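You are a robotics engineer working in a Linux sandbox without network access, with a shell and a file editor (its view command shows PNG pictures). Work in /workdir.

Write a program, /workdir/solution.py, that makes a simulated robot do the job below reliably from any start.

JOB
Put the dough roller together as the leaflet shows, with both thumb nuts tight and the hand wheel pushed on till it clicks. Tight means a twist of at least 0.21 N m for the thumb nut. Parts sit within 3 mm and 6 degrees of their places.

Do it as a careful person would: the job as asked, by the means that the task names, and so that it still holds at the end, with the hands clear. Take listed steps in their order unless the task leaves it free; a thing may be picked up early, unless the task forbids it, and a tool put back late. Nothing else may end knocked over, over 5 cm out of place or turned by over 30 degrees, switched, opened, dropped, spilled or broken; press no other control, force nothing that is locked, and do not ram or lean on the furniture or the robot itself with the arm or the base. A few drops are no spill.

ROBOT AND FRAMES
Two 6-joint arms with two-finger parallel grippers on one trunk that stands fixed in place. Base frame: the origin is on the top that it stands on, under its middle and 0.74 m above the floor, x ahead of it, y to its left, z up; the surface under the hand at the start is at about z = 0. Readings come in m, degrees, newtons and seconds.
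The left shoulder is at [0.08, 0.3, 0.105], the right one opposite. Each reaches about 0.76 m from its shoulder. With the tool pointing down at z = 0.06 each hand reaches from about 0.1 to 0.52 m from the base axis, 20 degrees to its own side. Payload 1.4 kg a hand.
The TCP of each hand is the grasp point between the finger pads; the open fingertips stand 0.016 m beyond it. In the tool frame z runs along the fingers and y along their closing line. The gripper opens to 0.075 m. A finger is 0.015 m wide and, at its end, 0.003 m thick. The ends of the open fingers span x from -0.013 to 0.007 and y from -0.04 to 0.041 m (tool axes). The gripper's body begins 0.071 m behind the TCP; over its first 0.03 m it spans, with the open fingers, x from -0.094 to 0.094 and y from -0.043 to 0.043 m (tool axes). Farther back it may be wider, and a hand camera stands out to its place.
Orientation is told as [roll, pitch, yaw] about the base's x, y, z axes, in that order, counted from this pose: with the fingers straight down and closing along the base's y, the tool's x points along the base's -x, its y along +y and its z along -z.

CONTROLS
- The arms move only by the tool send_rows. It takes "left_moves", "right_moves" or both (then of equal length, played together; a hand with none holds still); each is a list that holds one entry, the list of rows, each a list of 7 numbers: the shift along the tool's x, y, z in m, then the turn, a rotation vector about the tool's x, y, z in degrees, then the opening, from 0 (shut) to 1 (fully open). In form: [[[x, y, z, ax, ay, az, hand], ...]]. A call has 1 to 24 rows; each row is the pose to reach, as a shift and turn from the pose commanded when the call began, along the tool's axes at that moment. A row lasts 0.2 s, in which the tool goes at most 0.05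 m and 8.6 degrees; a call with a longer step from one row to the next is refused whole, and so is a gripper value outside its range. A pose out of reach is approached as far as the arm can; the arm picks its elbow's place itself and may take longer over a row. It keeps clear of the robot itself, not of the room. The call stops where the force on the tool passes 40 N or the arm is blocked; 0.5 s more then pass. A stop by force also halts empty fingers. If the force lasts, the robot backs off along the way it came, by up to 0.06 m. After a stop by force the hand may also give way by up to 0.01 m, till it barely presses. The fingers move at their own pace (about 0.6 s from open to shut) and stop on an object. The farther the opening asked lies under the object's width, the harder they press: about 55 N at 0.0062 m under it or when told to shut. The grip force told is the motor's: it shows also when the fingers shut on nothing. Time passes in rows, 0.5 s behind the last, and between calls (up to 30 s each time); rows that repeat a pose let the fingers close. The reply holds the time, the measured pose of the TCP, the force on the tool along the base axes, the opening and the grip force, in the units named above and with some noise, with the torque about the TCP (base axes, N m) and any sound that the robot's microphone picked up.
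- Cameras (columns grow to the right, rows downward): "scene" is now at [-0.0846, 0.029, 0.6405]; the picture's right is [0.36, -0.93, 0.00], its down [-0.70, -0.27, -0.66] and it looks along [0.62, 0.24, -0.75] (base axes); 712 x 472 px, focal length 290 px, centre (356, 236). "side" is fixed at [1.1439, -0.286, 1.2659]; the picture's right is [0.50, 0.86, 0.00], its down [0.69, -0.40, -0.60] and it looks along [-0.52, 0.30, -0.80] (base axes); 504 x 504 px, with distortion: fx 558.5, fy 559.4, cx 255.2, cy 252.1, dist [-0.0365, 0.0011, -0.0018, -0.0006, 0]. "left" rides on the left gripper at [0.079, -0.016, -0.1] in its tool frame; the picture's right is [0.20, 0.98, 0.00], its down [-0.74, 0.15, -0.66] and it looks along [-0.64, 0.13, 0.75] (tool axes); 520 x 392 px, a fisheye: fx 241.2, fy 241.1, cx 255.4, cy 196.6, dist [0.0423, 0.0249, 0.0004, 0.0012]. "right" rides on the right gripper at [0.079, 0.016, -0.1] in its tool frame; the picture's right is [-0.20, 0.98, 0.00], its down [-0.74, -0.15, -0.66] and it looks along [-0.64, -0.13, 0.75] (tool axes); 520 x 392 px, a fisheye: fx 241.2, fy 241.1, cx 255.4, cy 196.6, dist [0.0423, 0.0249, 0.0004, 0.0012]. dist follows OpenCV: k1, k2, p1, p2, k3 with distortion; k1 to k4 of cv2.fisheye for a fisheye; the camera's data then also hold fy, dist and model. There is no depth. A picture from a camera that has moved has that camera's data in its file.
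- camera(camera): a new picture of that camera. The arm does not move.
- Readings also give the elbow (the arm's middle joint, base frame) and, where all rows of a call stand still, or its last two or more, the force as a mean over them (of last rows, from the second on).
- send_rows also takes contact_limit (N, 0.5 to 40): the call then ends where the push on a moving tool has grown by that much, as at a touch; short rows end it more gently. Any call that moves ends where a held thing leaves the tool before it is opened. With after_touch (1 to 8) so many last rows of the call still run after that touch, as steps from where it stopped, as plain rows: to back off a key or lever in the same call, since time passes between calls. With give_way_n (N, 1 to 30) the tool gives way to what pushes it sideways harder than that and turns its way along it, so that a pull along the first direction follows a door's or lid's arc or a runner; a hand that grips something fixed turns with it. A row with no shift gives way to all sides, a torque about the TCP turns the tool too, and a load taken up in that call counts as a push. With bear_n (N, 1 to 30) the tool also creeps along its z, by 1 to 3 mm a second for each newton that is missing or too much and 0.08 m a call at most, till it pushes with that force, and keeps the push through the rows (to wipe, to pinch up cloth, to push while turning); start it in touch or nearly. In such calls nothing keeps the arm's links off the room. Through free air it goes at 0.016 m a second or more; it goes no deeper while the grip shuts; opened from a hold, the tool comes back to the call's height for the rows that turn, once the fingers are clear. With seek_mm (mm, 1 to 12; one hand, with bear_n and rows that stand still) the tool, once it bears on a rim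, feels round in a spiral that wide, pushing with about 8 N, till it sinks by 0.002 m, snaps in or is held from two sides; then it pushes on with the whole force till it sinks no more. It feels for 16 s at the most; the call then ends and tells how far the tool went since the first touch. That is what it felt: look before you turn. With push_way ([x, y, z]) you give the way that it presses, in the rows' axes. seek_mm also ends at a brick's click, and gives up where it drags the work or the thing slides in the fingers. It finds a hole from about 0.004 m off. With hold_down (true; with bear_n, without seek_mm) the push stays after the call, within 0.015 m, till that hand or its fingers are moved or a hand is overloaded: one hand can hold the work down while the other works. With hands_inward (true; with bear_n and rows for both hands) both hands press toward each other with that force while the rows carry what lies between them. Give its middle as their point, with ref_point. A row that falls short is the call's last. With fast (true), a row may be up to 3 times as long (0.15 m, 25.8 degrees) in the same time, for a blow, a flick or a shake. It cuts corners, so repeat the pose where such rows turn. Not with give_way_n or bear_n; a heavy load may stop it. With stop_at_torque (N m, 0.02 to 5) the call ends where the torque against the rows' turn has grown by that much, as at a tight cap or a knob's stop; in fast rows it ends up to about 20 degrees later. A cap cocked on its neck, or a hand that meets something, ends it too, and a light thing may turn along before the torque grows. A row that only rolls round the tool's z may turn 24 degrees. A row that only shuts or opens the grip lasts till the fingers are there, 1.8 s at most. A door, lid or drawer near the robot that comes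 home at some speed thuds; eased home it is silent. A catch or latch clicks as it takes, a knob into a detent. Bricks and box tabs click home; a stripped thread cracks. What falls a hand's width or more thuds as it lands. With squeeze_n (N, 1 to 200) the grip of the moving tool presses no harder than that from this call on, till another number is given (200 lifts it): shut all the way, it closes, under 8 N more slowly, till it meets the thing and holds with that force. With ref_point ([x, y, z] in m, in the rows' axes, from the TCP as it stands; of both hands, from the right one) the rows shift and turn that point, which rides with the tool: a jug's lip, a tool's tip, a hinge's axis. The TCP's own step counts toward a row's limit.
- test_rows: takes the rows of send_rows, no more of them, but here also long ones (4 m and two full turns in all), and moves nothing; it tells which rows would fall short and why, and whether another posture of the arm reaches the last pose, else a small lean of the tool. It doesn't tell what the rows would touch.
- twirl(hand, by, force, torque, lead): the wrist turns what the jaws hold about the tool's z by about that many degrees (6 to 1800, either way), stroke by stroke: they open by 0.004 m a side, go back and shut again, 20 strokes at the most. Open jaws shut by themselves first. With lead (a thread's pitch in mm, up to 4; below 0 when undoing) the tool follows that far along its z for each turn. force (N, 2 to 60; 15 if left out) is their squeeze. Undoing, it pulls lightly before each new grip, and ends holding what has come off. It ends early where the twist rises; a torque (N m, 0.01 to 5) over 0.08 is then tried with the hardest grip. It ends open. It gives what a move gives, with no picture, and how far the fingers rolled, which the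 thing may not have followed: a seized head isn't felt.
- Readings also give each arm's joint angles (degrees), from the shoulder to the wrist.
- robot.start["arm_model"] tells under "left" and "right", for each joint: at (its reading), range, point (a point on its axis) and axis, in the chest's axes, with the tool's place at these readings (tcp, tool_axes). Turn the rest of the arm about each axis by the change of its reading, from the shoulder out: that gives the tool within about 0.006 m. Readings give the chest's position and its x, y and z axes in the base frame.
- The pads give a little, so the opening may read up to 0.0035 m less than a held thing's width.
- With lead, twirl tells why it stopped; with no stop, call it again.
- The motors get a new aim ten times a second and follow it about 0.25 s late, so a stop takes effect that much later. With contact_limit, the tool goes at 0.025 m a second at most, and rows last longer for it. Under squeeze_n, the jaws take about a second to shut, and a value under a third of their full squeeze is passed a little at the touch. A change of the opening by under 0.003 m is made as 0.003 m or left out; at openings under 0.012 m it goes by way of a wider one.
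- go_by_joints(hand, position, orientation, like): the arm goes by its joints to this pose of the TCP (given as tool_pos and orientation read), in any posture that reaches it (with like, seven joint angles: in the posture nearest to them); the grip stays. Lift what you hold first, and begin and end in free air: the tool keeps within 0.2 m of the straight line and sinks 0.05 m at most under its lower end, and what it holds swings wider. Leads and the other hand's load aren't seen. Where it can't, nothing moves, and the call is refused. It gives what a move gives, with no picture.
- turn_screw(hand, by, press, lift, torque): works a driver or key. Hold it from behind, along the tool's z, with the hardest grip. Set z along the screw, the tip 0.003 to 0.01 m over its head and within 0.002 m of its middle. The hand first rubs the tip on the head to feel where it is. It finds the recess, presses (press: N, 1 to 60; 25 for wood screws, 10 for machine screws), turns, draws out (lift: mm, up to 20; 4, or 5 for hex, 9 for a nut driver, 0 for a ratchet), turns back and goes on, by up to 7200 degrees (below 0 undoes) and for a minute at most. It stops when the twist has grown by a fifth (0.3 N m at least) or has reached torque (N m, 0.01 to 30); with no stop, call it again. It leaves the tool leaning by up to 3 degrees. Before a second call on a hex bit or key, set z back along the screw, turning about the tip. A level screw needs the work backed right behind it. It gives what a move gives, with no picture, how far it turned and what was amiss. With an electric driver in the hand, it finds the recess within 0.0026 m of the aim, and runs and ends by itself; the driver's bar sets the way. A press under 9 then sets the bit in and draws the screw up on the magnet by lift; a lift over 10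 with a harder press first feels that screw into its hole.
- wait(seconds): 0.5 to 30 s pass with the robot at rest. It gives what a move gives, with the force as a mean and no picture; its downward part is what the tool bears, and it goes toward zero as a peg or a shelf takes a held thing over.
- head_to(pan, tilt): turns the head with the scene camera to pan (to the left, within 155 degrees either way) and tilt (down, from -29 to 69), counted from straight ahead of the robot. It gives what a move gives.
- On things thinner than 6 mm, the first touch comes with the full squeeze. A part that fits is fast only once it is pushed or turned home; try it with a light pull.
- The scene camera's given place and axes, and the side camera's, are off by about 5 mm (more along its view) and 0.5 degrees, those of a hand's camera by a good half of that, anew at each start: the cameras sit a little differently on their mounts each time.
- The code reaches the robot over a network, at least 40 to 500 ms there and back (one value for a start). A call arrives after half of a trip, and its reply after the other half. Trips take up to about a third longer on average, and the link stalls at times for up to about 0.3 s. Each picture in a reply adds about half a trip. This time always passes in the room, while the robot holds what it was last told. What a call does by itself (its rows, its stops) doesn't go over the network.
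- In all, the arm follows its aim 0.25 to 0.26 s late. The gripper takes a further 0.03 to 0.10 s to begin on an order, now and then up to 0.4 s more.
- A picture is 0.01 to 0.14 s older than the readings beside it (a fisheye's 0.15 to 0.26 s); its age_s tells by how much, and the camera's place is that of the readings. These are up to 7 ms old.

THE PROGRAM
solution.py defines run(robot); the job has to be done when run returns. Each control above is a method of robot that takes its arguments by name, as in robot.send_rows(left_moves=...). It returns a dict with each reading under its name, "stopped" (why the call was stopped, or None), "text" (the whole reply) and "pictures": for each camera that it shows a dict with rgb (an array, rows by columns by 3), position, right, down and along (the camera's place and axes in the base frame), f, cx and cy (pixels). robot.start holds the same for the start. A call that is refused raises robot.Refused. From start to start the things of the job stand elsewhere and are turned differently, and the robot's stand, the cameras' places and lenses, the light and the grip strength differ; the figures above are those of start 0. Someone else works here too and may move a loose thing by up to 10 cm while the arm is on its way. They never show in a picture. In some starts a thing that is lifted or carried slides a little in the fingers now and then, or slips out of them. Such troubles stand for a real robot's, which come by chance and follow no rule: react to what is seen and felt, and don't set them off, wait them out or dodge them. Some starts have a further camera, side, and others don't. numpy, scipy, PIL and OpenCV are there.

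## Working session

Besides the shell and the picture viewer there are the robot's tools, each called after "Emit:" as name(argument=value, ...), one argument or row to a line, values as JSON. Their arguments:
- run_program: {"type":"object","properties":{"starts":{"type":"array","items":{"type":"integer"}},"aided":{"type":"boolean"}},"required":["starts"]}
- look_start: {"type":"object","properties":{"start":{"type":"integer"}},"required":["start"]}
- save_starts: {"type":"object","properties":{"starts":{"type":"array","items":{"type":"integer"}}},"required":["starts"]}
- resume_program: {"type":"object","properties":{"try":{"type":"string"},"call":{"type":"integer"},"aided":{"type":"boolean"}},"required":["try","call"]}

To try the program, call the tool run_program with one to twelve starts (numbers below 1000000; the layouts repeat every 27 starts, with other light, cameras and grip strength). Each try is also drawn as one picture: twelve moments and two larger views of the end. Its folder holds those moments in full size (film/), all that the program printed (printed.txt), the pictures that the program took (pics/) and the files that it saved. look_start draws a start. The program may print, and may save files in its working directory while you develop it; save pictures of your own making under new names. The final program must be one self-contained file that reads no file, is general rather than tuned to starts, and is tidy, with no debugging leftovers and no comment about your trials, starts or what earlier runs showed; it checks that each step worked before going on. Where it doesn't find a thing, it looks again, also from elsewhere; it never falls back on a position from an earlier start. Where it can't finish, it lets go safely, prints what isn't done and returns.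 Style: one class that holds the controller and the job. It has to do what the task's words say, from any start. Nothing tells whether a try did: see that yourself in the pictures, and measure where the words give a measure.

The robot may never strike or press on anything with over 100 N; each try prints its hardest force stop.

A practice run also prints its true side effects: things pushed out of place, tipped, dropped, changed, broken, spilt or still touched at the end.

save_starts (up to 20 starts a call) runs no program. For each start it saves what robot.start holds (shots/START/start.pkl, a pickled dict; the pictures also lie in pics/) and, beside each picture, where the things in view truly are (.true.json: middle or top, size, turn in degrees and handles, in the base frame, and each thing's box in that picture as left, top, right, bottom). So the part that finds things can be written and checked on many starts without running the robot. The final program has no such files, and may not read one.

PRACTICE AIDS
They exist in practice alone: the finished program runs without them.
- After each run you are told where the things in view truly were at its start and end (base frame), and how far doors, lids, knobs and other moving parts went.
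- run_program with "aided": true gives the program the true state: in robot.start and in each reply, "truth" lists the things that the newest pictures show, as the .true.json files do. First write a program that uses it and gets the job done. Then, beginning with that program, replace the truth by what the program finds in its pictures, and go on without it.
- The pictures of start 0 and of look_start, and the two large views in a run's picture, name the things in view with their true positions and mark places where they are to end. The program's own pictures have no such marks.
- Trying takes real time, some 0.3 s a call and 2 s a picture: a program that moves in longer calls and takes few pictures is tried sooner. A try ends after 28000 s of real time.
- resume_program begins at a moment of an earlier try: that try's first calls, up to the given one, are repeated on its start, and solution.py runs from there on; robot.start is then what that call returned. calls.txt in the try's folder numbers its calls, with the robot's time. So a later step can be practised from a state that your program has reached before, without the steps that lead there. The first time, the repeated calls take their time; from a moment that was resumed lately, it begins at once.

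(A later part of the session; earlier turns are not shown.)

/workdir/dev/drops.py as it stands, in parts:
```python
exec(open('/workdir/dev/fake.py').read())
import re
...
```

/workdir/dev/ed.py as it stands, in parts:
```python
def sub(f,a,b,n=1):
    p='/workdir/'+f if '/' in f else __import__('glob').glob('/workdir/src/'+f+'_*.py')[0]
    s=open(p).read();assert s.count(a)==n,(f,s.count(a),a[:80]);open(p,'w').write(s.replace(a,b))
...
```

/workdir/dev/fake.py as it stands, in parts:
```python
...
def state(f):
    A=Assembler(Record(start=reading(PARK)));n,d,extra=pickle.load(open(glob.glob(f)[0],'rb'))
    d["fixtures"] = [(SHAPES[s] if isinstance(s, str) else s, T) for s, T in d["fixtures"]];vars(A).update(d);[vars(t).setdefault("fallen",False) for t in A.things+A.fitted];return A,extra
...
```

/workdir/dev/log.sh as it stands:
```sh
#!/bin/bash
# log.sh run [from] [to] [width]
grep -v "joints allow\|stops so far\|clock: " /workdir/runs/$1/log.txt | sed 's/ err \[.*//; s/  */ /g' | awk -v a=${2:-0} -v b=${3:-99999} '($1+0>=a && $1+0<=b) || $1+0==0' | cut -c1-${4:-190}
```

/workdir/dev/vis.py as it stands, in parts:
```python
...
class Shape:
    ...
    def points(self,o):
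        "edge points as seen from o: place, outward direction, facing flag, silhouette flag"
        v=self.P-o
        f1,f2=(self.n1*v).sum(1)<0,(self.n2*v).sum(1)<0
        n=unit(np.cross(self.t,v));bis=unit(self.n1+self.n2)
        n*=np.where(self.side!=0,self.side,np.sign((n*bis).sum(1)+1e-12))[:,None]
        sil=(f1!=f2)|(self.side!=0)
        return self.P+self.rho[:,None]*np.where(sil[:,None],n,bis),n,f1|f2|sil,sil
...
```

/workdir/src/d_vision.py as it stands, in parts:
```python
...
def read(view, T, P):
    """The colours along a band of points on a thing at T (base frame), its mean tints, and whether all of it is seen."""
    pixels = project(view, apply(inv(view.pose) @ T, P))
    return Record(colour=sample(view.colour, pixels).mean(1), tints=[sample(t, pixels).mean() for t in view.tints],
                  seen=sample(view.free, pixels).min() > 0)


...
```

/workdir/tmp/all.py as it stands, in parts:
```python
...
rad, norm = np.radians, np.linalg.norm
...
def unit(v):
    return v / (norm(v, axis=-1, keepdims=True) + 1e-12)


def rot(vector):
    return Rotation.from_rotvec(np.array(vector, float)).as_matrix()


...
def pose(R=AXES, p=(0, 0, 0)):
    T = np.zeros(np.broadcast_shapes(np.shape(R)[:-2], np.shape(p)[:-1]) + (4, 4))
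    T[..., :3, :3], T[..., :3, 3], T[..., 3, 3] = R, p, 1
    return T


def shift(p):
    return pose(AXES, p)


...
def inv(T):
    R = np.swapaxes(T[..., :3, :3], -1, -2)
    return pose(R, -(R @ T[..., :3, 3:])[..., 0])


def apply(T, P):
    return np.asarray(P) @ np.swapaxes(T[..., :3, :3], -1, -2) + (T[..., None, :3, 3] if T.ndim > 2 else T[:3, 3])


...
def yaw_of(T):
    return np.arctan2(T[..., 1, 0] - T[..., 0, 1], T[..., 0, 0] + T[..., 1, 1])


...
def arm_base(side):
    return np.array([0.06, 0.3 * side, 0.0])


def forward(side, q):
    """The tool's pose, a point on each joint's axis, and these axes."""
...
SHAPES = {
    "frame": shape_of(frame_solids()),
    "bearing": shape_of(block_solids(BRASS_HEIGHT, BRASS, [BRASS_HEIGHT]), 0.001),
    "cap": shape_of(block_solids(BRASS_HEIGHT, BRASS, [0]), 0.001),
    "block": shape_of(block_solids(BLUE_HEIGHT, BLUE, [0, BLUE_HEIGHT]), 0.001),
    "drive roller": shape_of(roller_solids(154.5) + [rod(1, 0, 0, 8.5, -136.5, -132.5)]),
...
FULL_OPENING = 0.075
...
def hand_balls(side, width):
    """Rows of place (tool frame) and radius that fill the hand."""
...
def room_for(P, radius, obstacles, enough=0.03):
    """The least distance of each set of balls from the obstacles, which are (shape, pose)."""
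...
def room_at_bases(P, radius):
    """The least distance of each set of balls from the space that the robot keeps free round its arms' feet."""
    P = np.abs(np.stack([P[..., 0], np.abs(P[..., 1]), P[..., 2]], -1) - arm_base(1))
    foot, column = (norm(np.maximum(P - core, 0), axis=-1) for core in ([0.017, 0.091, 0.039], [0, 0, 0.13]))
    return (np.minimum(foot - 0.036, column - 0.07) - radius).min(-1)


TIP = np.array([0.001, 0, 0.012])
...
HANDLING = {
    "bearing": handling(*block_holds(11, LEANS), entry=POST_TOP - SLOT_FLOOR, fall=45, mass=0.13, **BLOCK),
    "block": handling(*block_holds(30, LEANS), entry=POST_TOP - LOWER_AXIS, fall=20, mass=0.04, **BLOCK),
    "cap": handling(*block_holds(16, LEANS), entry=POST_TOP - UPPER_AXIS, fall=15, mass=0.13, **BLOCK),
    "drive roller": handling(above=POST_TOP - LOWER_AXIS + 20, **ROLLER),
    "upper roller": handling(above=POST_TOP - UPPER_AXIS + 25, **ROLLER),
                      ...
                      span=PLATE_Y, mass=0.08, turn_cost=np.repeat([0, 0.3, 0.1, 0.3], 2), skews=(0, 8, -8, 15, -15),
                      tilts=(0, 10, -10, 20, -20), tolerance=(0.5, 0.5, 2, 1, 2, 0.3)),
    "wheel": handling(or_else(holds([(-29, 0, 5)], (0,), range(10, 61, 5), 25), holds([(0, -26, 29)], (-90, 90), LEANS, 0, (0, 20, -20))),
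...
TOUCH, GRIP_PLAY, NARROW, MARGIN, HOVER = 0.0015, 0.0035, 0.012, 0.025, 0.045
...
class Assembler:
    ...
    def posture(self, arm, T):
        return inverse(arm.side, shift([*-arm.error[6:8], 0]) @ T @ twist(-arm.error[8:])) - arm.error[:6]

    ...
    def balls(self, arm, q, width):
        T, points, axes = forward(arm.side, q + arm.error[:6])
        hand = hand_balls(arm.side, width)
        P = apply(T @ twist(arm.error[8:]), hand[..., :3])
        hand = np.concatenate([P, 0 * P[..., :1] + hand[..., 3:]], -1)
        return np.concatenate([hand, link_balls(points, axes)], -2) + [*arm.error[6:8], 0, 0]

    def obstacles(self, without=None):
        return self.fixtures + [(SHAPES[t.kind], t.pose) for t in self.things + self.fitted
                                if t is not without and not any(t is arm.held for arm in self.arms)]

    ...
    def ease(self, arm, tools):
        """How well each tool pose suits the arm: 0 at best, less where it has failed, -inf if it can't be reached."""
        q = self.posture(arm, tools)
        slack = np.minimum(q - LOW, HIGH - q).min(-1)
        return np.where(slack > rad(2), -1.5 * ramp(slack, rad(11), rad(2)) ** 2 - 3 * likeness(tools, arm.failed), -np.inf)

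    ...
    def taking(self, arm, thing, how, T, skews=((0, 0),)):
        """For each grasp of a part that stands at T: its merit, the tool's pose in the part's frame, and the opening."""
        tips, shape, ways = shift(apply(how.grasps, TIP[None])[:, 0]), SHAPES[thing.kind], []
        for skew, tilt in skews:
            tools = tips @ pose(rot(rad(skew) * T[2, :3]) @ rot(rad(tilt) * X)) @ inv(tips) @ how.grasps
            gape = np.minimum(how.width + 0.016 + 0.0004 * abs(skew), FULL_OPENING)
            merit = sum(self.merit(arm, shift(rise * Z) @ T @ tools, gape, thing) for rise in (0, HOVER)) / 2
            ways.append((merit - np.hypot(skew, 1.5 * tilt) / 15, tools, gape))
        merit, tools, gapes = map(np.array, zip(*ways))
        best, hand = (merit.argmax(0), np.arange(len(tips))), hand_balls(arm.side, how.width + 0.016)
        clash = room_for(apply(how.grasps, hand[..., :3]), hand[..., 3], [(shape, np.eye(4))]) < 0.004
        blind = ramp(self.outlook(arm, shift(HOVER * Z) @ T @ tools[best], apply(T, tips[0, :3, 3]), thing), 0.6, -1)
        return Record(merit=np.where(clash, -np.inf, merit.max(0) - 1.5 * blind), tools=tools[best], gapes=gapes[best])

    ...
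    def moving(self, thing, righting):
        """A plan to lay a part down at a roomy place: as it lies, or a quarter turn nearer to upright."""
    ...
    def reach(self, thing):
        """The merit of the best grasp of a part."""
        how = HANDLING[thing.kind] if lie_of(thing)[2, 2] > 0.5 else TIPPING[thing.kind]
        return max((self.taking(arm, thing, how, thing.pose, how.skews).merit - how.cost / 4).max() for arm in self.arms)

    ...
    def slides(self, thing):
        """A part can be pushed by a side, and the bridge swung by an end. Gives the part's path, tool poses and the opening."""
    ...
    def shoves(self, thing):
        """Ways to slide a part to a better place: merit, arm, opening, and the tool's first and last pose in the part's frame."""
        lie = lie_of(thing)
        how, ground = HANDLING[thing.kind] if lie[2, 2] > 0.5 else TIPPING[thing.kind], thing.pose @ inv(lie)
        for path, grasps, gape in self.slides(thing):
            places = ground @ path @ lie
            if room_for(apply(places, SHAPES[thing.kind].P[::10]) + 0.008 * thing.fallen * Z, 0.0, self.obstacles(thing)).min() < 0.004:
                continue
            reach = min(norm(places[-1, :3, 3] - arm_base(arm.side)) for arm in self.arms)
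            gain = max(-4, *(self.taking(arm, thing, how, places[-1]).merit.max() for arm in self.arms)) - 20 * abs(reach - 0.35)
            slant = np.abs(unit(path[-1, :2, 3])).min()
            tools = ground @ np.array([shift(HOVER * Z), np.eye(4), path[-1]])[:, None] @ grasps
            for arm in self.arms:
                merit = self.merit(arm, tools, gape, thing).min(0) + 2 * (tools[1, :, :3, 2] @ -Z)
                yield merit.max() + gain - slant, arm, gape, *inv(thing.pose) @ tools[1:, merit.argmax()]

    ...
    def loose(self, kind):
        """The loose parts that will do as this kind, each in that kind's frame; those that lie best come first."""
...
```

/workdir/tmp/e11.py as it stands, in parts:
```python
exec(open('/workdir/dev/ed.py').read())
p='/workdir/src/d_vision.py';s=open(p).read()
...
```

```bash
cd /workdir && cat dev/ed.py && python3 - <<'E'
exec(open('dev/ed.py').read())
sub('g','''        tips, shape, ways = shift(apply(how.grasps, TIP[None])[:, 0]), SHAPES[thing.kind], []
        for skew, tilt in skews:
            tools = tips @ pose(rot(rad(skew) * T[2, :3]) @ rot(rad(tilt) * X)) @ inv(tips) @ how.grasps
''','''        tips, shape, up, ways = shift(apply(how.grasps, TIP[None])[:, 0]), SHAPES[thing.kind], T[2, :3], []
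        for skew, tilt in skews:
            tools = tips @ pose(rot(rad(skew) * up) @ rot(rad(tilt) * np.cross(up, how.grasps[:, :3, 1]))) @ inv(tips) @ how.grasps
''')
sub('e','tilts=(0, 10, -10, 20, -20), tolerance=(0.5, 0.5, 2, 1, 2, 0.3)','tilts=(0, 10, -10), tolerance=(0.5, 0.5, 2, 1, 2, 0.3)')
E
cat tmp/w7.py; dev/log.sh 036_start80 0 200 170 | head -70; ls runs/036_start80/s*
```

```text
def sub(f,a,b,n=1):
    p='/workdir/'+f if '/' in f else __import__('glob').glob('/workdir/src/'+f+'_*.py')[0]
    s=open(p).read();assert s.count(a)==n,(f,s.count(a),a[:80]);open(p,'w').write(s.replace(a,b))
def method(f,name,new):
    import re
    p=__import__('glob').glob('/workdir/src/'+f+'_*.py')[0];s=open(p).read()
    m=re.search(r'^    def %s\(.*?(?=^    def |^    # ---|^def |\Z)'%name,s,re.S|re.M);assert m,name
    tail=m[0][len(m[0].rstrip('\n')):]
    open(p,'w').write(s[:m.start()]+(new.strip('\n')+tail if new.strip() else '')+s[m.end():])
__name__='x'
exec(open('/workdir/tmp/u15.py').read())
def plot(A,out,extra=()):
    im=np.full((900,1100,3),255,np.uint8)
    px=lambda P:np.int32(np.stack([640-P[:,1]*750,700-P[:,0]*750],1))
    for sh,T in A.obstacles()+list(extra):
        for p in px(apply(T,sh.P)): cv2.circle(im,tuple(p),1,(0,0,0),-1)
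    for p in px(A.places): cv2.circle(im,tuple(p),2,(0,160,0),-1)
    for s in (1,-1):
        for r in (.1,.5,.65): cv2.circle(im,tuple(px(arm_base(s)[None])[0]),int(r*750),(255,0,0),1)
    cv2.imwrite(out,im)
if len(sys.argv)>1:
    A=load(int(sys.argv[1]));plot(A,'tmp/m.png',[(SHAPES[STANDS[t.kind]],t.pose) for t in A.things if t.kind in STANDS])
 0 sight left frame q 0.74 n 771 [-0.86 -0.3 0.1 -0.05 0.05 -0.03]
 1 route left 1 to [ -1. -15. 95. 82. 0. 0.]
 2 sight right frame q 0.74 n 147 [-0.17 0.54 0.41 -0. 0.01 -0.02]
 3 route right 1 to [ 1. -15. 95. 82. 0. 0.]
 4 search ['bearing', 'drive roller']
 4 route left 1 to [100. 20. 62. 80. 0. 0.]
 5 route right 1 to [-130. 20. 62. 80. 0. 0.]
 6 route left 1 to [145. 45. 25. 80. 0. 0.]
 9 tins [array([ 704., -519.]), array([ 466., -483.])]
 9 known wheel(278,-232) plate(282,-93) plate(230,-407) block(-27,-348) block(128,-58) beari(127,-229) cap(191,-186) cap(190,-241) beari(336,-343) nut(540,-9) nut(14,-138
 9 route left 1 to [145. 45. 25. 80. 0. 0.]
 12 tins [array([ 704., -519.]), array([ 466., -483.])]
 12 known wheel(278,-232) plate(282,-93) plate(230,-407) block(-27,-348) block(128,-58) beari(127,-229) cap(191,-186) cap(190,-241) beari(336,-343) nut(540,-9) nut(14,-13
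 12 missing {}
 12 ===== bearing [ 0. 116. 50.] clock 33.2 real 68
 12 look_at bearing [ 127.2 -229.91 0. ]
 12 route left 2 to [-71. 42. 60. 52. -9. -78.]
 16 sight left bearing q 0.93 n 167 [-1.4 -1.36 0.79 -2.32 0.89 0.21]
 16 confirm True bearing True [ 125.8 -231.27 0.79] up [-0.04 0.01 1. ]
 16 look_at bearing [ 336.05 -343.52 0. ]
 16 route left 3 to [100. 20. 62. 80. 0. 0.]
 18 route right 2 to [ 15. 11. 110. 54. -33. -44.]
 21 sight right bearing q 0.92 n 147 [ 1.09 5.16 0.02 0.13 -3.29 1.96]
 21 confirm True bearing True [ 337.14 -338.36 0.02] up [-0.05 -0.04 1. ]
 21 chose merit -2.2 reach -0.0 in 4.2 s
 21 pick right bearing at [ 337.14 -338.36 0.02] yaw 145 merit -2.19 z [-0.09 0. -1. ] up [-0.05 -0.04 1. ] stop (array([0.16, 0.1 ]), array([0., 0., 1.]))
 21 route right 3 to [-11. 1. 116. 53. -3. 23.]
 24 sight right bearing q 0.93 n 179 [-1.82 -2.61 0.05 -1.72 2.06 0.24]
 24 confirm True bearing True [ 335.32 -340.97 0.07] up [-0.03 0.01 1. ]
 25 trim False [-0.07 1.49 -0.52 -0.04 -0.14 -0.08] -> [-0.07 1.49 -0.52 -0.04 -0.14 -0.08]
 26 trim False [ 0.03 -0.31 0.26 -0.12 -0.09 -0.19] -> [ 0.03 -0.31 0.26 -0.12 -0.09 -0.19]
 28 picked True F [ 3. -1. -1.] w 25.0
 28 put_down
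 28 route right 3 to [ 83. 30. 82. 67. 3. -99.]
 32 held q 0.87 n 162 [ 1.59 0.12 -0.72 -0.64 2.98 -0.24]
 34 let_go
 37 chose merit -0.7 reach 0.0 in 0.7 s
 37 pick left bearing at [159.42 102.67 -0.22] yaw 0 merit -0.69 z [ 0.26 0. -0.97] up [0. 0. 1.] stop None
 37 route right 3 to [-100. 20. 62. 80. 0. 0.]
 40 route left 5 to [-66. -15. 129. 57. 12. -71.]
 43 sight left bearing q 0.86 n 148 [ -1.61 -11.06 0.16 -0.31 -0.6 -0.43]
 43 confirm True bearing True [157.81 91.61 -0.06] up [ 0.01 -0.01 1. ]
 45 trim True [ 0.73 -3.15 3.47 -0.71 -0.06 -0.31] -> [ 1.06 -1.51 2.52 -0.22 -0.26 0.3 ]
 46 trim False [-0.4 0.29 0.07 -0.24 -0.06 0.2 ] -> [-0.4 0.29 0.07 -0.24 -0.06 0.2 ]
 48 picked True F [ 0. -0. -2.] w 25.0
 48 put_in
 48 route left 1 to [-19. 5. 84. 74. -0. -10.]
 50 held q 0.79 n 152 [ 1.05 0.06 -1.62 0.24 1.53 0.22]
 50 sight left frame q 0.83 n 1141 [ 0. 0. -0. -0. -0. -0.]
 52 held q 0.84 n 161 [ 0.04 0.13 -0.14 -0.06 -0.08 -0.25]
 52 sight left frame q 0.85 n 1270 [ 0. -0. 0. 0. -0. -0.]
 54 trim True [ 1.11 0.88 0.95 -0.26 -0.46 -0.48] -> [-0.25 0.06 -1.03 -0.48 0.23 0.81]
 55 held q 0.83 n 159 [ 0.05 0.07 -0.06 -0.33 -0.3 0.01]
 55 sight left frame q 0.85 n 1265 [ 0. 0. -0. 0. 0. 0.]
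 55 trim False [-0.1 -0.03 -1.2 -0.68 0.6 0.77] -> [-0.1 -0.03 -1.2 -0.68 0.6 0.77]
 55 let_down from [-0.6 0.28 95.3 0.27 -1.71 -0.78]
 57 held q 0.85 n 135 [-0.33 0.16 0.21 -0.15 -1.42 -0.46]
 57 sight left frame q 0.82 n 1288 [ 0. 0.01 -0. -0. 0. 0. ]
 59 held q 0.83 n 63 [ 0.08 -0.24 -0.23 -0.31 0.19 -0.29]
 59 sight left frame q 0.85 n 1097 [ 0. 0. 0. -0. 0. 0.]
 59 let_down True at [-0.14 -0.54 18.19 0.37 -0.23 0.15] F [ 0. -2. 2.] w 25.0
 59 let_go
 63 put True
 64 sight left frame q 0.84 n 1328 [ 0. -0. -0. 0. 0. -0.]
 64 inspect bearing q [0.93 0.67 0.65 0.68 0.6 0.35 0.32 0.33 0.27 0.25 0.26 0.27 0.24 0.24 0.14 0.19] n 88 [-0.04 -0.11 -0.26 1.3 -0.1 -0.34]
 64 check True
 64 ===== bearing [ 0. -116. 50.] clock 173.8 real 330
 64 chose merit -inf reach -inf in 1.7 s
 64 shove [ 125.8 -231.27]
 64 route left 3 to [100. 20. 62. 80. 0. 0.]
runs/036_start80/s0012_bearing.pkl
runs/036_start80/s0048_put.pkl
runs/036_start80/s0064_bearing.pkl
runs/036_start80/s0082_end.pkl
runs/036_start80/solution.py
```

```bash
cd /workdir && dev/log.sh 036_start80 64 90 190 | tail -40; python3 tmp/w7.py 26; python3 -c "
import cv2;im=cv2.imread('/workdir/tmp/m.png');cv2.imwrite('/workdir/tmp/m2.png',cv2.resize(im[380:780,620:1020],None,fx=2,fy=2))"
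```

```text
 0 sight left frame q 0.74 n 771 [-0.86 -0.3 0.1 -0.05 0.05 -0.03]
 64 sight left frame q 0.84 n 1328 [ 0. -0. -0. 0. 0. -0.]
 64 inspect bearing q [0.93 0.67 0.65 0.68 0.6 0.35 0.32 0.33 0.27 0.25 0.26 0.27 0.24 0.24 0.14 0.19] n 88 [-0.04 -0.11 -0.26 1.3 -0.1 -0.34]
 64 check True
 64 ===== bearing [ 0. -116. 50.] clock 173.8 real 330
 64 chose merit -inf reach -inf in 1.7 s
 64 shove [ 125.8 -231.27]
 64 route left 3 to [100. 20. 62. 80. 0. 0.]
 66 route right 2 to [ 58. -8. 130. 74. 10. -52.]
 69 sight right bearing q 0.86 n 169 [ 2.36 6.97 0.24 2.32 -0.06 -0.24]
 69 confirm True bearing True [ 128.16 -224.3 1.03] up [-0. 0.01 1. ]
 70 trim False [ 0.43 -0.87 2.33 0.01 -0.05 0.09] -> [ 0.43 -0.87 2.33 0.01 -0.05 0.09]
 72 trim True [ 2.1 4.15 0.11 0.89 -0.19 -0.22] -> [ 0.05 -1.97 -0.03 -1.03 0.55 0.01]
 76 pulled True
 76 HUNT bearing [ 141.32 -287.95 0.85]
 76 look_at bearing [ 141.32 -287.95 0. ]
 76 route right 2 to [ -2. -26. 132. 72. -2. 26.]
 79 known wheel(278,-232) plate(282,-93) plate(230,-407) block(-27,-348) block(128,-58) nut(540,-9) upper(328,415) drive(338,337) bridg(439,536) beari(190,-241) beari(191,-186) nut(14,-138) 
 79 chose merit -inf reach -inf in 1.9 s
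 79 shove [ 129.08 -265.51]
 79 pulled False
 79 route right 1 to [-100. 20. 62. 80. 0. 0.]
 80 route left 1 to [ 75. -15. 95. 82. 0. 0.]
 81 route right 1 to [-75. -15. 95. 82. 0. 0.]
 82 END fitted 1 clock 230.8 real 418
```

View /workdir/tmp/m2.png

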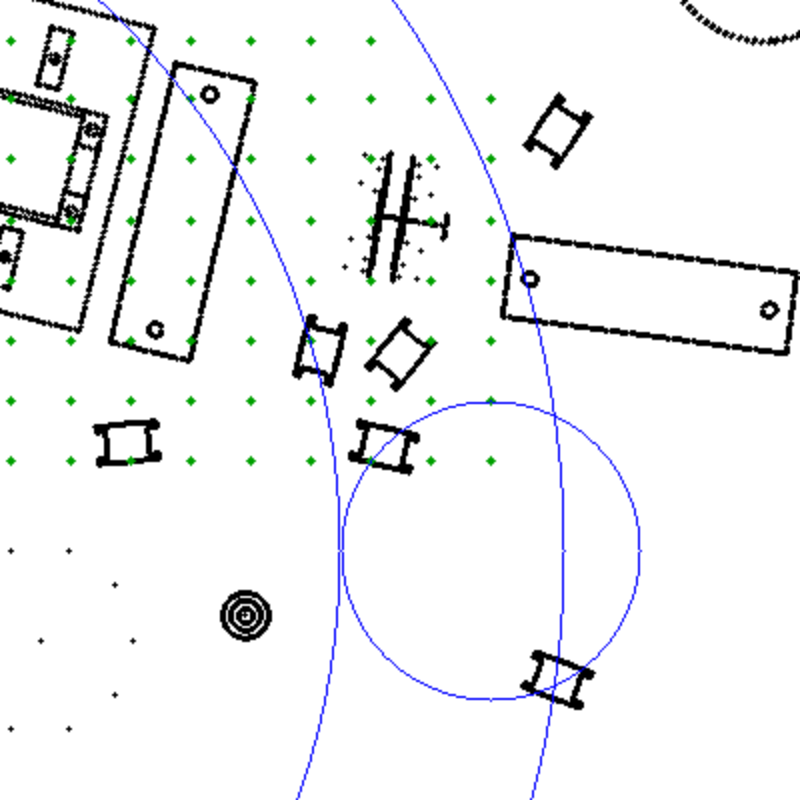

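```bash
cd /workdir && cat > tmp/z1.py <<'E'
exec(open('/workdir/dev/fake.py').read())
np.set_printoptions(precision=1,suppress=True,linewidth=200)
A,_=state('runs/036_start80/s0064*')
t=A.loose('bearing')[0];how=HANDLING['bearing'];print(t.pose[:3,3]*1e3,np.degrees(yaw_of(t.pose)))
for a in A.arms: print(a.name,np.degrees(a.error[:6]),a.error[6:11]*1e3)
names={id(s):k for k,s in SHAPES.items()}
def report(A,t,how,top=6):
  tips=shift(apply(how.grasps,TIP[None])[:,0]);up=t.pose[2,:3]
  for arm in A.arms:
    rows=[]
    for skew,tilt in how.skews:
        tools=t.pose@tips@pose(rot(rad(skew)*up)@rot(rad(tilt)*np.cross(up,how.grasps[:,:3,1])))@inv(tips)@how.grasps
        gape=np.minimum(how.width+.016+.0004*abs(skew),FULL_OPENING)
        for n in np.flatnonzero(np.isfinite(A.ease(arm,tools)+A.ease(arm,shift(HOVER*Z)@tools))):
            r={}
            for h in (0,HOVER):
                q=A.posture(arm,shift(h*Z)@tools[n]);B=A.balls(arm,q,gape[n]);hand=hand_balls(arm.side,gape[n]);T,points,axes=forward(arm.side,q)
                for i,(s,To) in enumerate(A.obstacles(t)):
                    k=names[id(s)]+str(i);r[k]=min(r.get(k,99),round(room_for(B[:,:3],B[:,3],[(s,To)])*1e3,1))
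                for k,v in (('floor',(B[:,2]-B[:,3]).min()+.006),('wrist',((points[4]-points[0])*np.cross(axes[1],Z)).sum()-.06),('base',room_at_bases(apply(T,hand[:,:3]),hand[:,3]))):
                    r[k]=min(r.get(k,99),round(v*1e3,1))
            rows.append((min(r.values()),skew,tilt,how.width[n]*1e3,how.grasps[n,:3,2].round(2),{k:float(x) for k,x in r.items() if x<10},np.degrees(A.posture(arm,tools[n]))))
    print(arm.name,len(rows))
    for r in sorted(rows,key=lambda r:-r[0])[:top]: print(*r)
report(A,t,how)
print('reach',A.reach(t))
near=sorted(A.things,key=lambda o:norm((o.pose-t.pose)[:3,3]))[1:4]
import itertools
for k in (1,2,3):
  for c in itertools.combinations(range(3),k):
    keep=A.things;A.things=[o for o in keep if not any(o is near[i] for i in c)];print(c,[near[i].kind for i in c],A.reach(t));A.things=keep
for o in near: print(o.kind,o.pose[:2,3]*1e3,A.reach(o),A.moving(o,False).merit)
E
python3 tmp/z1.py
```

```text
[ 125.8 -231.3    0.8] 76.90696411834662
left [-0.8  0.7 -0.5  2.3  1.9  4.1] [15.3  2.8 -0.   0.5 -0.9]
right [-0.9  0.7 -0.7  1.8  1.8  0.5] [12.8  0.6  0.   0.2  0.2]
left 716
-2.9 15 -20 40.8 [ 0.   0.8 -0.6] {'wheel5': -2.5, 'bearing10': 0.5, 'floor': -0.8, 'base': -2.9} [-70.   59.9  46.4  70.5 -55.6 113.4]
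-3.6 15 -20 40.800000000000004 [ 0.   0.7 -0.7] {'wheel5': 2.6, 'bearing10': 3.9, 'floor': -0.6, 'base': -3.6} [-71.4  54.7  54.5  62.5 -51.  108.6]
-4.6 15 -20 40.8 [ 0.   0.6 -0.8] {'wheel5': 6.5, 'bearing10': 7.4, 'floor': -0.5, 'base': -4.6} [-72.9  50.8  60.3  56.5 -46.1 104.5]
-4.7 15 20 40.79999999999999 [ 0.   0.2 -1. ] {'wheel5': 5.4, 'bearing10': -4.7, 'floor': 0.5, 'base': -4.6} [-73.3  47.3  66.7  44.  -17.4 -80.7]
-4.9 15 20 40.8 [ 0.   0.1 -1. ] {'bearing10': -2.7, 'floor': 1.0, 'base': -4.9} [-74.9  45.1  69.5  42.  -12.  -82.5]
-5.2 15 20 40.800000000000004 [ 0.  0. -1.] {'bearing10': -0.2, 'floor': 1.5, 'base': -5.2} [-76.7  43.4  71.7  40.4  -6.4 -84.3]
right 1862
1.7 15 10 40.8 [ 0.   0.1 -1. ] {'bearing10': 1.7, 'floor': 6.4, 'base': 1.9} [ 41.9 -16.4 144.9  61.8  -8.1  39.8]
1.4 15 10 40.800000000000004 [ 0.  0. -1.] {'bearing10': 5.0, 'floor': 7.0, 'base': 1.4} [ 45.9 -21.  146.6  61.5 -10.7  43.2]
1.3 15 20 40.8 [-0.  -0.1 -1. ] {'bearing10': 3.2, 'floor': 1.3, 'base': 3.0} [ 57.6 -14.2 144.1  64.4 -18.5  55.7]
-0.1 30 20 40.8 [ 0.   0.1 -1. ] {'bearing10': 5.7, 'floor': -0.1, 'base': -0.1} [ 56.5  -8.6 141.9  63.6 -15.7  41.4]
-0.2 15 20 40.800000000000004 [ 0.  0. -1.] {'bearing10': -0.2, 'floor': 1.5, 'base': 3.0} [ 53.1 -11.1 142.7  64.5 -15.7  52. ]
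-0.5 30 20 40.800000000000004 [ 0.  0. -1.] {'floor': 0.4, 'base': -0.5} [ 60.2 -12.7 143.7  63.  -18.   44.2]
reach -4.299555694662042
(0,) ['bearing'] -4.299555694662042
(1,) ['bearing'] -4.263443692022955
(2,) ['nut'] -4.299555694662042
(0, 1) ['bearing', 'bearing'] -4.263443692022955
(0, 2) ['bearing', 'nut'] -4.299555694662042
(1, 2) ['bearing', 'nut'] -4.263443692022955
(0, 1, 2) ['bearing', 'bearing', 'nut'] -4.263443692022955
bearing [ 190.1 -241.3] -0.14383601756969988 -0.14383601756969988
bearing [ 191.3 -186.5] -0.03410637700847656 -0.03410637700847656
nut [  14.5 -138.2] -0.0064 -0.0064
```

```bash
cd /workdir && python3 - <<'E'
exec(open('dev/ed.py').read())
sub('e','''    """The least distance of each set of balls from the space that the robot keeps free round its arms' feet."""
''','''    """The least distance of each set of balls from the space that the robot keeps free round its arms' feet.

    The robot stops short of that space by itself, so a little way into it counts for less."""
''')
sub('e','''    return (np.minimum(foot - 0.036, column - 0.07) - radius).min(-1)
''','''    room = (np.minimum(foot - 0.036, column - 0.07) - radius).min(-1)
    return room + 0.8 * np.clip(-room, 0, 0.007)
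''')
sub('g','''        for path, grasps, gape in self.slides(thing):
            places = ground @ path @ lie
            if room_for(apply(places, SHAPES[thing.kind].P[::10]) + 0.008 * thing.fallen * Z, 0.0, self.obstacles(thing)).min() < 0.004:
                continue
            reach = min(norm(places[-1, :3, 3] - arm_base(arm.side)) for arm in self.arms)
            gain = max(-4, *(self.taking(arm, thing, how, places[-1]).merit.max() for arm in self.arms)) - 20 * abs(reach - 0.35)
            slant = np.abs(unit(path[-1, :2, 3])).min()
            tools = ground @ np.array([shift(HOVER * Z), np.eye(4), path[-1]])[:, None] @ grasps
            for arm in self.arms:
                merit = self.merit(arm, tools, gape, thing).min(0) + 2 * (tools[1, :, :3, 2] @ -Z)
                yield merit.max() + gain - slant, arm, gape, *inv(thing.pose) @ tools[1:, merit.argmax()]''','''
        def worth(T):
            reach = min(norm(T[:3, 3] - arm_base(arm.side)) for arm in self.arms)
            return max(-4, *(self.taking(arm, thing, how, T).merit.max() for arm in self.arms)) - 20 * abs(reach - 0.35)

        present = worth(thing.pose)
        for path, grasps, gape in self.slides(thing):
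            places = ground @ path @ lie
            if room_for(apply(places, SHAPES[thing.kind].P[::10]) + 0.008 * thing.fallen * Z, 0.0, self.obstacles(thing)).min() < 0.004:
                continue
            gain, slant = worth(places[-1]), np.abs(unit(path[-1, :2, 3])).min()
            tools = ground @ np.array([shift(HOVER * Z), np.eye(4), path[-1]])[:, None] @ grasps
            for arm in self.arms if gain > present else ():
                merit = self.merit(arm, tools, gape, thing).min(0) + 2 * (tools[1, :, :3, 2] @ -Z)
                yield merit.max() + gain - slant, arm, gape, *inv(thing.pose) @ tools[1:, merit.argmax()]''')
E
python3 tmp/z1.py | head -16
(python3 tmp/u15.py 0 1 2 3 4 5 6 7 8 9 10 11 12 13 > tmp/ua.txt 2>&1 &  python3 tmp/u15.py 26 25 24 23 22 21 20 19 18 17 16 15 14 > tmp/ub.txt 2>&1; wait); cat tmp/ua.txt tmp/ub.txt
```

```text
[ 125.8 -231.3    0.8] 76.90696411834662
left [-0.8  0.7 -0.5  2.3  1.9  4.1] [15.3  2.8 -0.   0.5 -0.9]
right [-0.9  0.7 -0.7  1.8  1.8  0.5] [12.8  0.6  0.   0.2  0.2]
left 716
-0.7 15 -20 40.800000000000004 [ 0.   0.7 -0.7] {'wheel5': 2.6, 'bearing10': 3.9, 'floor': -0.6, 'base': -0.7} [-71.4  54.7  54.5  62.5 -51.  108.6]
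-0.9 15 -20 40.8 [ 0.   0.6 -0.8] {'wheel5': 6.5, 'bearing10': 7.4, 'floor': -0.5, 'base': -0.9} [-72.9  50.8  60.3  56.5 -46.1 104.5]
-1.0 15 20 40.800000000000004 [ 0.  0. -1.] {'bearing10': -0.2, 'floor': 1.5, 'base': -1.0} [-76.7  43.4  71.7  40.4  -6.4 -84.3]
-1.2 15 20 40.8 [-0.  -0.1 -1. ] {'bearing10': 3.2, 'floor': 1.3, 'base': -1.2} [-78.5  42.   73.4  39.2  -0.8 -86. ]
-1.3 15 20 40.79999999999999 [-0.  -0.2 -1. ] {'bearing10': 6.7, 'floor': 1.0, 'base': -1.3} [-80.4  41.1  74.7  38.4   4.9 -87.7]
-2.5 15 -20 40.8 [ 0.   0.8 -0.6] {'wheel5': -2.5, 'bearing10': 0.5, 'floor': -0.8, 'base': -0.6} [-70.   59.9  46.4  70.5 -55.6 113.4]
right 1862
1.7 15 10 40.8 [ 0.   0.1 -1. ] {'bearing10': 1.7, 'floor': 6.4, 'base': 1.9} [ 41.9 -16.4 144.9  61.8  -8.1  39.8]
1.4 15 10 40.800000000000004 [ 0.  0. -1.] {'bearing10': 5.0, 'floor': 7.0, 'base': 1.4} [ 45.9 -21.  146.6  61.5 -10.7  43.2]
1.3 15 20 40.8 [-0.  -0.1 -1. ] {'bearing10': 3.2, 'floor': 1.3, 'base': 3.0} [ 57.6 -14.2 144.1  64.4 -18.5  55.7]
-0.1 30 20 40.8 [ 0.   0.1 -1. ] {'bearing10': 5.7, 'floor': -0.1, 'base': -0.0} [ 56.5  -8.6 141.9  63.6 -15.7  41.4]
-0.1 30 20 40.800000000000004 [ 0.  0. -1.] {'floor': 0.4, 'base': -0.1} [ 60.2 -12.7 143.7  63.  -18.   44.2]
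Still running in the background as job /tmp/bash_jobs.1000/60a319e48d85 (pid 10132).
```

```bash
cd /workdir && cat tmp/ua.txt tmp/ub.txt
```

```text
0 68s bea:L0.7 bea:L0.8 dri:L0.2 blo:R2.1>L0.6 blo:L1.9>L0.4 upp:L0.1 cap:L2.6 cap:L0.4 bri:L4.6>L3.0y55 nut:L0.0 nut:R1.5>L0.0 pla:L1.8 pla:L4.3k14y45>L0.5 whe:L1.1*
1 49s bea:L0.7[ROUTE 5] bea:R1.3 dri:L0.2 blo:L0.6 blo:R1.9* upp:L0.1 cap:L3.7 cap:L0.9 bri:L2.9y25 nut:L0.0 nut:L0.0 pla:L2.1 pla:Sr-3.1(554,-85)>R2.6y20>L0.5 whe:R1.1
2 46s bea:L0.7 bea:R3.5 dri:L0.2 blo:L0.6 blo:R1.5 upp:L0.1 cap:L2.5 cap:R1.6 bri:L1.2y25 nut:L0.0 nut:L0.1 pla:L1.4y-20 pla:R2.8y20>L0.5 whe:L1.1*
3 43s bea:L0.7 bea:R1.7 dri:L0.9 blo:L0.6 blo:L1.2 upp:L0.1 cap:L2.7 cap:L0.5 bri:L2.0y25 nut:L0.0 nut:L0.0 pla:L1.7 pla:R2.1>L0.5 whe:L4.4y-26
4 41s bea:L0.7 bea:L0.9 dri:L0.2 blo:L0.6* blo:R1.0 upp:L0.1 cap:L2.8 cap:L0.9 bri:L0.6y-25 nut:L0.1 nut:R1.8>L0.0 pla:L1.6 pla:L2.0y45 whe:R1.1
5 37s bea:L0.7 bea:R1.9 dri:L0.2 blo:L1.0 blo:R1.5 upp:L0.1 cap:L2.5 cap:L0.4 bri:L1.6y25 nut:L0.0 nut:L0.5 pla:L1.0y20 pla:L1.1 whe:L1.1*
6 44s bea:L0.7 bea:R2.6k14 dri:L0.2 blo:R2.1>L0.6 blo:R2.7>L0.5 upp:L0.1 cap:L3.3 cap:R0.7* bri:L2.3y25 nut:L0.4 nut:R0.2 pla:L3.4y20 pla:R2.3y20 whe:R1.1
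7 49s bea:L0.8 bea:L0.9 dri:L0.2 blo:L1.0 blo:L1.6 upp:L0.1 cap:L4.1 cap:R0.6 bri:L2.8>L1.3y25 nut:L0.0 nut:R0.1 pla:R5.2* pla:R3.9k7y-45>L0.5 whe:R1.1
8 46s bea:L0.8 bea:R0.9 dri:L0.2 blo:L0.6 blo:R2.2>L0.6 upp:L0.2 cap:R4.4>L2.9 cap:R0.6 bri:L2.0y-25 nut:L0.0 nut:R0.1 pla:R6.3y20* pla:R2.0y-20 whe:R1.1
9 55s bea:L0.7 bea:R2.1k9 dri:L0.4 blo:R2.1>L0.6 blo:R0.8 upp:L0.1 cap:L3.3 cap:R0.8[ROUTE 6] bri:L1.5y25 nut:L1.0 nut:R1.6>L0.1 pla:L2.8y-20[ROUTE 4] pla:R2.1[ROUTE 8] whe:R1.1
10 44s bea:L0.7 bea:L3.7k31(r-2.4) dri:L0.4 blo:L0.8 blo:R0.8* upp:L0.2 cap:L2.9 cap:R0.8 bri:L1.6y25 nut:L1.0 nut:L1.3 pla:L2.2y20 pla:R1.9 whe:R1.1
11 52s bea:L1.3 bea:R2.3>L0.8 dri:L0.2 blo:L0.6 blo:R1.9 upp:L0.0 cap:L2.5 cap:L0.4[ROUTE 6] bri:L0.9y25 nut:L0.0 nut:L0.0 pla:L1.3 pla:L2.2y-20* whe:L1.1*
12 50s bea:L0.7 bea:L0.9 dri:L0.2 blo:R2.1>L0.6 blo:R1.7 upp:L0.1 cap:L3.7 cap:R1.8 bri:L1.7y25 nut:L0.0 nut:L0.0 pla:L1.3 pla:R2.3y-20>L0.5 whe:L1.1*
13 54s bea:L0.8 bea:R0.9 dri:L0.2 blo:L0.8 blo:R0.6[ROUTE 5] upp:L0.3 cap:L2.9 cap:R2.1>L0.6 bri:L4.0>R2.3 nut:L0.5 nut:R0.1 pla:R4.5y20* pla:R3.6k15y-20>L0.5 whe:R1.1
26 72s bea:R2.2*>L0.7 bea:R4.9k9y-9(r-2.6)>L0.8 dri:L0.2 blo:L0.6 blo:R1.6 upp:L0.1 cap:L3.1 cap:R0.6 bri:L1.7y-25 nut:L0.1 nut:R0.3** pla:R3.2>L1.6 pla:R2.4y-45>L0.5 whe:R1.6
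25 53s bea:R2.3>L0.7 bea:R2.2 dri:L0.2 blo:L0.6 blo:R1.1 upp:L0.1 cap:L3.7 cap:R0.6 bri:L2.3y-25 nut:L0.1 nut:L0.4 pla:L2.6y20 pla:Sr-4.0(604,-57)>L3.5y20>L0.5 whe:R1.1
24 48s bea:L0.7 bea:L0.8 dri:L0.2 blo:R2.1>L0.6[ROUTE 5] blo:L2.7 upp:L0.1 cap:L2.5 cap:R1.9>L0.4 bri:L2.6k15y25 nut:L0.0 nut:L0.5 pla:L1.1 pla:R2.4y20>L0.5 whe:R1.1
23 44s bea:L0.7 bea:L1.2 dri:L0.2 blo:L0.8 blo:L3.2y9>L0.4 upp:L0.2 cap:L2.6 cap:L0.4 bri:L4.6y-25 nut:L0.0 nut:L1.0 pla:L2.8 pla:R2.1>L0.5 whe:L1.1*
22 45s bea:L0.7 bea:R0.9 dri:L0.4 blo:L0.8 blo:R0.6 upp:L0.1 cap:L3.5 cap:R2.0>L0.5 bri:L1.6y25 nut:R1.5>L0.0 nut:R0.1 pla:L1.9y-20 pla:R1.8 whe:R1.1
21 40s bea:L0.7 bea:L0.8 dri:L0.2 blo:L0.6 blo:R2.0>L0.5 upp:L0.1 cap:L2.6 cap:L0.5 bri:L0.7y-25 nut:L0.4 nut:R1.6>L0.1 pla:L2.5y20 pla:R2.5y-20 whe:R1.1
20 48s bea:L0.8 bea:R1.3 dri:L0.2 blo:L0.6 blo:R0.6[ROUTE 6] upp:L0.2 cap:L3.0 cap:R2.1>L0.6 bri:L3.5>L1.9y25 nut:L0.0 nut:R0.3 pla:R3.6y-20 pla:R1.1 whe:R1.1
19 71s bea:L2.9[ROUTE 2]*>L0.8 bea:L5.3k18(r-3.0)>L0.7 dri:L1.4 blo:R2.3**>L0.7[ROUTE 6] blo:L3.1y-9>L0.4 upp:L0.9 cap:L3.2 cap:R4.0k15y9(r-2.0)>L0.4 bri:WSl-4.5(628,457)>L3.8>R1.9 nut:L0.5 nut:R3.7(r-2.2)**>L0.0 pla:R2.0y20 pla:L0.5 whe:L4.5y-26
18 48s bea:L0.9 bea:R1.0 dri:L0.2 blo:L0.6 blo:L0.7[ROUTE 5] upp:L0.1 cap:L3.9 cap:R0.9** bri:L2.2y25 nut:L0.0 nut:R1.5 pla:L2.9y20 pla:R3.3y-45>L0.5 whe:R1.1
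17 51s bea:L0.8 bea:R2.0 dri:L0.5 blo:R2.1>L0.6 blo:L1.9k9 upp:L0.1 cap:L2.8 cap:R2.0>R0.5 bri:L2.0y25 nut:L0.0 nut:R0.1 pla:R4.8k14y20 pla:R1.0 whe:R1.1
16 56s bea:R2.3>L0.8 bea:R2.5>L0.9 dri:L0.2 blo:L0.6 blo:R0.6 upp:L0.1 cap:L3.6 cap:R2.1>L0.6 bri:L2.8>L1.2y25 nut:L1.0 nut:R0.1 pla:L4.7 pla:R2.0 whe:R1.1
15 52s bea:L0.8 bea:L0.8 dri:L0.2 blo:L0.6 blo:R1.9>L0.4 upp:L0.2 cap:L2.9 cap:L0.5 bri:L5.2k15y55 nut:L0.3 nut:L0.4 pla:L9.5y-70 pla:R2.6y-20>L0.5 whe:R1.7
14 42s bea:L0.7 bea:R1.9 dri:L0.2 blo:L0.6 blo:L0.3 upp:L0.1 cap:L2.5 cap:L0.4 bri:L1.7y-25 nut:L0.0 nut:L0.3 pla:L1.1 pla:L1.2* whe:L1.1*
```

```bash
cd /workdir && cat dev/drops.py && cat tmp/y8.py && cat dev/lib.py
```

```text
exec(open('/workdir/dev/fake.py').read())
import re
def view_at(A,run,call,pics=None,data=None):
    pics=pics or shots_of(run);data=data or pickle.load(open(f'/workdir/runs/{run}/data.pkl','rb'))
    p=picture(pics[call])
    for arm in A.arms:
        rows=[d for d in data if d[0]<=call and d[1]==arm.side]
        if rows: arm.q=rows[-1][5]
        arm.width=.075;arm.held=None
    if 'scene' in pics[call]: return None,A.scene_view(p)
    arm=A.arms['right' in pics[call]]
    return arm,A.hand_view(arm,p)
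def cases(pattern='03[2-9]_start*'):
    "run, call of the loss, kind, place, calls of the hunt's pictures"
    out=[]
    for f in sorted(glob.glob(f'/workdir/runs/{pattern}/log.txt')):
        run=f.split('/')[-2];L=open(f).read().splitlines()
        for i,l in enumerate(L):
            m=re.match(r'\s*(\d+)\s+LOST (.*) w 0.0 at \[(.*)\]',l)
            if m:
                j=next((j for j in range(i,min(i+60,len(L))) if ' HUNT ' in L[j]),None)
                if j is None: continue
                k=next(k for k in range(j+1,len(L)) if re.search('chose|search|END|=====|confirm|dev stop',L[k]))
                a,b=int(L[j].split()[0]),int(L[k].split()[0])
                out.append((run,int(m[1]),m[2],np.array(m[3].split(),float)/1e3,[c for c in shots_of(run) if a<c<=b][:3]))
    return out
def state_before(run,call,kind,place):
    fs=[f for f in sorted(glob.glob(f'/workdir/runs/{run}/s[0-9]*.pkl')) if int(f.split('/')[-1][1:5])<=call]
    A,_=state(fs[-1]);held=[a.held for a in A.arms if a.held]
    t=held[0] if held else min((t for t in A.things if t.kind in family_of(kind)),key=lambda t:norm(t.pose[:2,3]-place[:2]))
    A.lose(t);t.pose=pose(t.pose[:3,:3],place)
    for a in A.arms: a.held=None
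    for f in A.fitted: A.built=joined(A.built,SHAPES[f.kind],(inv(A.frame)@f.pose)[:3,3])
    return A,t
exec(open('/workdir/tmp/u15.py').read().split("if __name__")[0])
exec(open('/workdir/dev/drops.py').read().split('\n',1)[1])
np.set_printoptions(precision=2)
C=pickle.load(open('tmp/cases.pkl','rb'))
for a in sys.argv[1:]:
    i,k=map(int,a.split(':'))
    run,call,kind,place,ks=C[i];A,t=state_before(run,call,kind,place);A.search=lambda *a:None
    arm,v=view_at(A,run,k);A.sight_frame(arm,v);n=len(A.things);t0=time.time()
    A.survey(v,place,.25)
    print(a,kind,'%.1fs'%(time.time()-t0),[(t.kind,t.fallen,t.sure,((inv(A.frame)@t.pose)[:3,3]*1e3).round(),round(np.degrees(yaw_of(inv(A.frame)@t.pose))),t.pose[2,:3]) for t in A.things[n:]])
    for t in A.things: t.sure=True
    A.begin_afresh();kind,seat=[(k,s) for k,ss in STEPS for s in ss][len(A.fitted)]
    print('     ',step(A,kind,seat))
import glob,json,pickle,sys,time
import os
_s=''.join(open(_f).read() for _f in sorted(glob.glob('/workdir/src/*.py')));open('/workdir/tmp/all.py','w').write(_s);exec(compile(_s,'/workdir/tmp/all.py','exec'))
np.set_printoptions(suppress=True,linewidth=170,precision=4)
def picture(path):
    d=json.load(open(path+'.json')); d['rgb']=cv2.imread(path+'.png')[...,::-1].copy(); return d
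def sheet(ims,cols,out,gamma=1):
    h=max(i.shape[0] for i in ims);w=max(i.shape[1] for i in ims);rows=-(-len(ims)//cols)
    W=np.zeros((rows*h,cols*w,3),np.uint8)
    for k,im in enumerate(ims): W[k//cols*h:k//cols*h+im.shape[0],k%cols*w:k%cols*w+im.shape[1]]=im
    cv2.imwrite(out,(255*(W[...,::-1]/255.)**gamma).astype(np.uint8))
COLS=[(0,255,0),(0,255,255),(255,0,255),(255,255,0)]
def draw(view,items,sc=2,crop=None,occ=True):
    "items: (shape, pose in camera frame)"
    im=cv2.resize(view.rgb,None,fx=sc,fy=sc,interpolation=cv2.INTER_CUBIC);im=(255*(im/255.)**.8).astype(np.uint8);us=[]
    for k,(sh,T) in enumerate(items):
        P=edges_in(view,sh,T,[it for j,it in enumerate(items) if j!=k] if occ else ())[0]
        if not len(P): us.append(np.zeros((0,2)));continue
        uv=project(view,apply(T,P));us.append(uv)
        for u in (uv+.5)*sc-.5: cv2.circle(im,(int(round(u[0])),int(round(u[1]))),0 if sc<4 else 1,COLS[k%4],-1)
    if crop is not None and len(us[0]):
        lo=np.maximum((us[0].min(0)-crop)*sc,0).astype(int);hi=((us[0].max(0)+crop)*sc).astype(int);im=im[lo[1]:hi[1],lo[0]:hi[0]]
    return im[::-1,::-1].copy() if view.fisheye else im
def tintim(v):
    C=np.array([[0,0,0],[255,255,255],[255,0,0],[0,80,255],[0,200,0],[255,200,0]]);im=np.clip(np.tensordot(v.tints,C,(0,0)),0,255).astype(np.uint8);im[v.free==0]//=4;im[v.free==0]+=40
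    return im[::-1,::-1].copy() if v.fisheye else im
def scenes(st): return [f[:-4] for f in sorted(glob.glob(glob.glob(f'/workdir/runs/00[789]_start{st}/pics')[0]+'/*scene.png'))]
def marks(view,shape,T,others=(),sc=2,im=None):
    "edge points coloured by support: green on edge, red off, blue no edge"
    P,tangent,weight=edges_in(view,shape,T,others);Q=apply(T,P);px=project(view,Q);run=(project(view,Q+.01*tangent@T[:3,:3].T)-px)*100
    off,clear=match(view,px,unit(run)[:,::-1]*[1,-1],2)
    im=cv2.resize(view.rgb,None,fx=sc,fy=sc,interpolation=cv2.INTER_CUBIC);im=(255*(im/255.)**.8).astype(np.uint8)
    for u,o,c in zip((px+.5)*sc-.5,off,clear): cv2.circle(im,(int(round(u[0])),int(round(u[1]))),1,(0,120,255) if c<.4 else (0,255,0) if abs(o)<.9 else (255,0,255),-1)
    return im[::-1,::-1].copy() if view.fisheye else im
```

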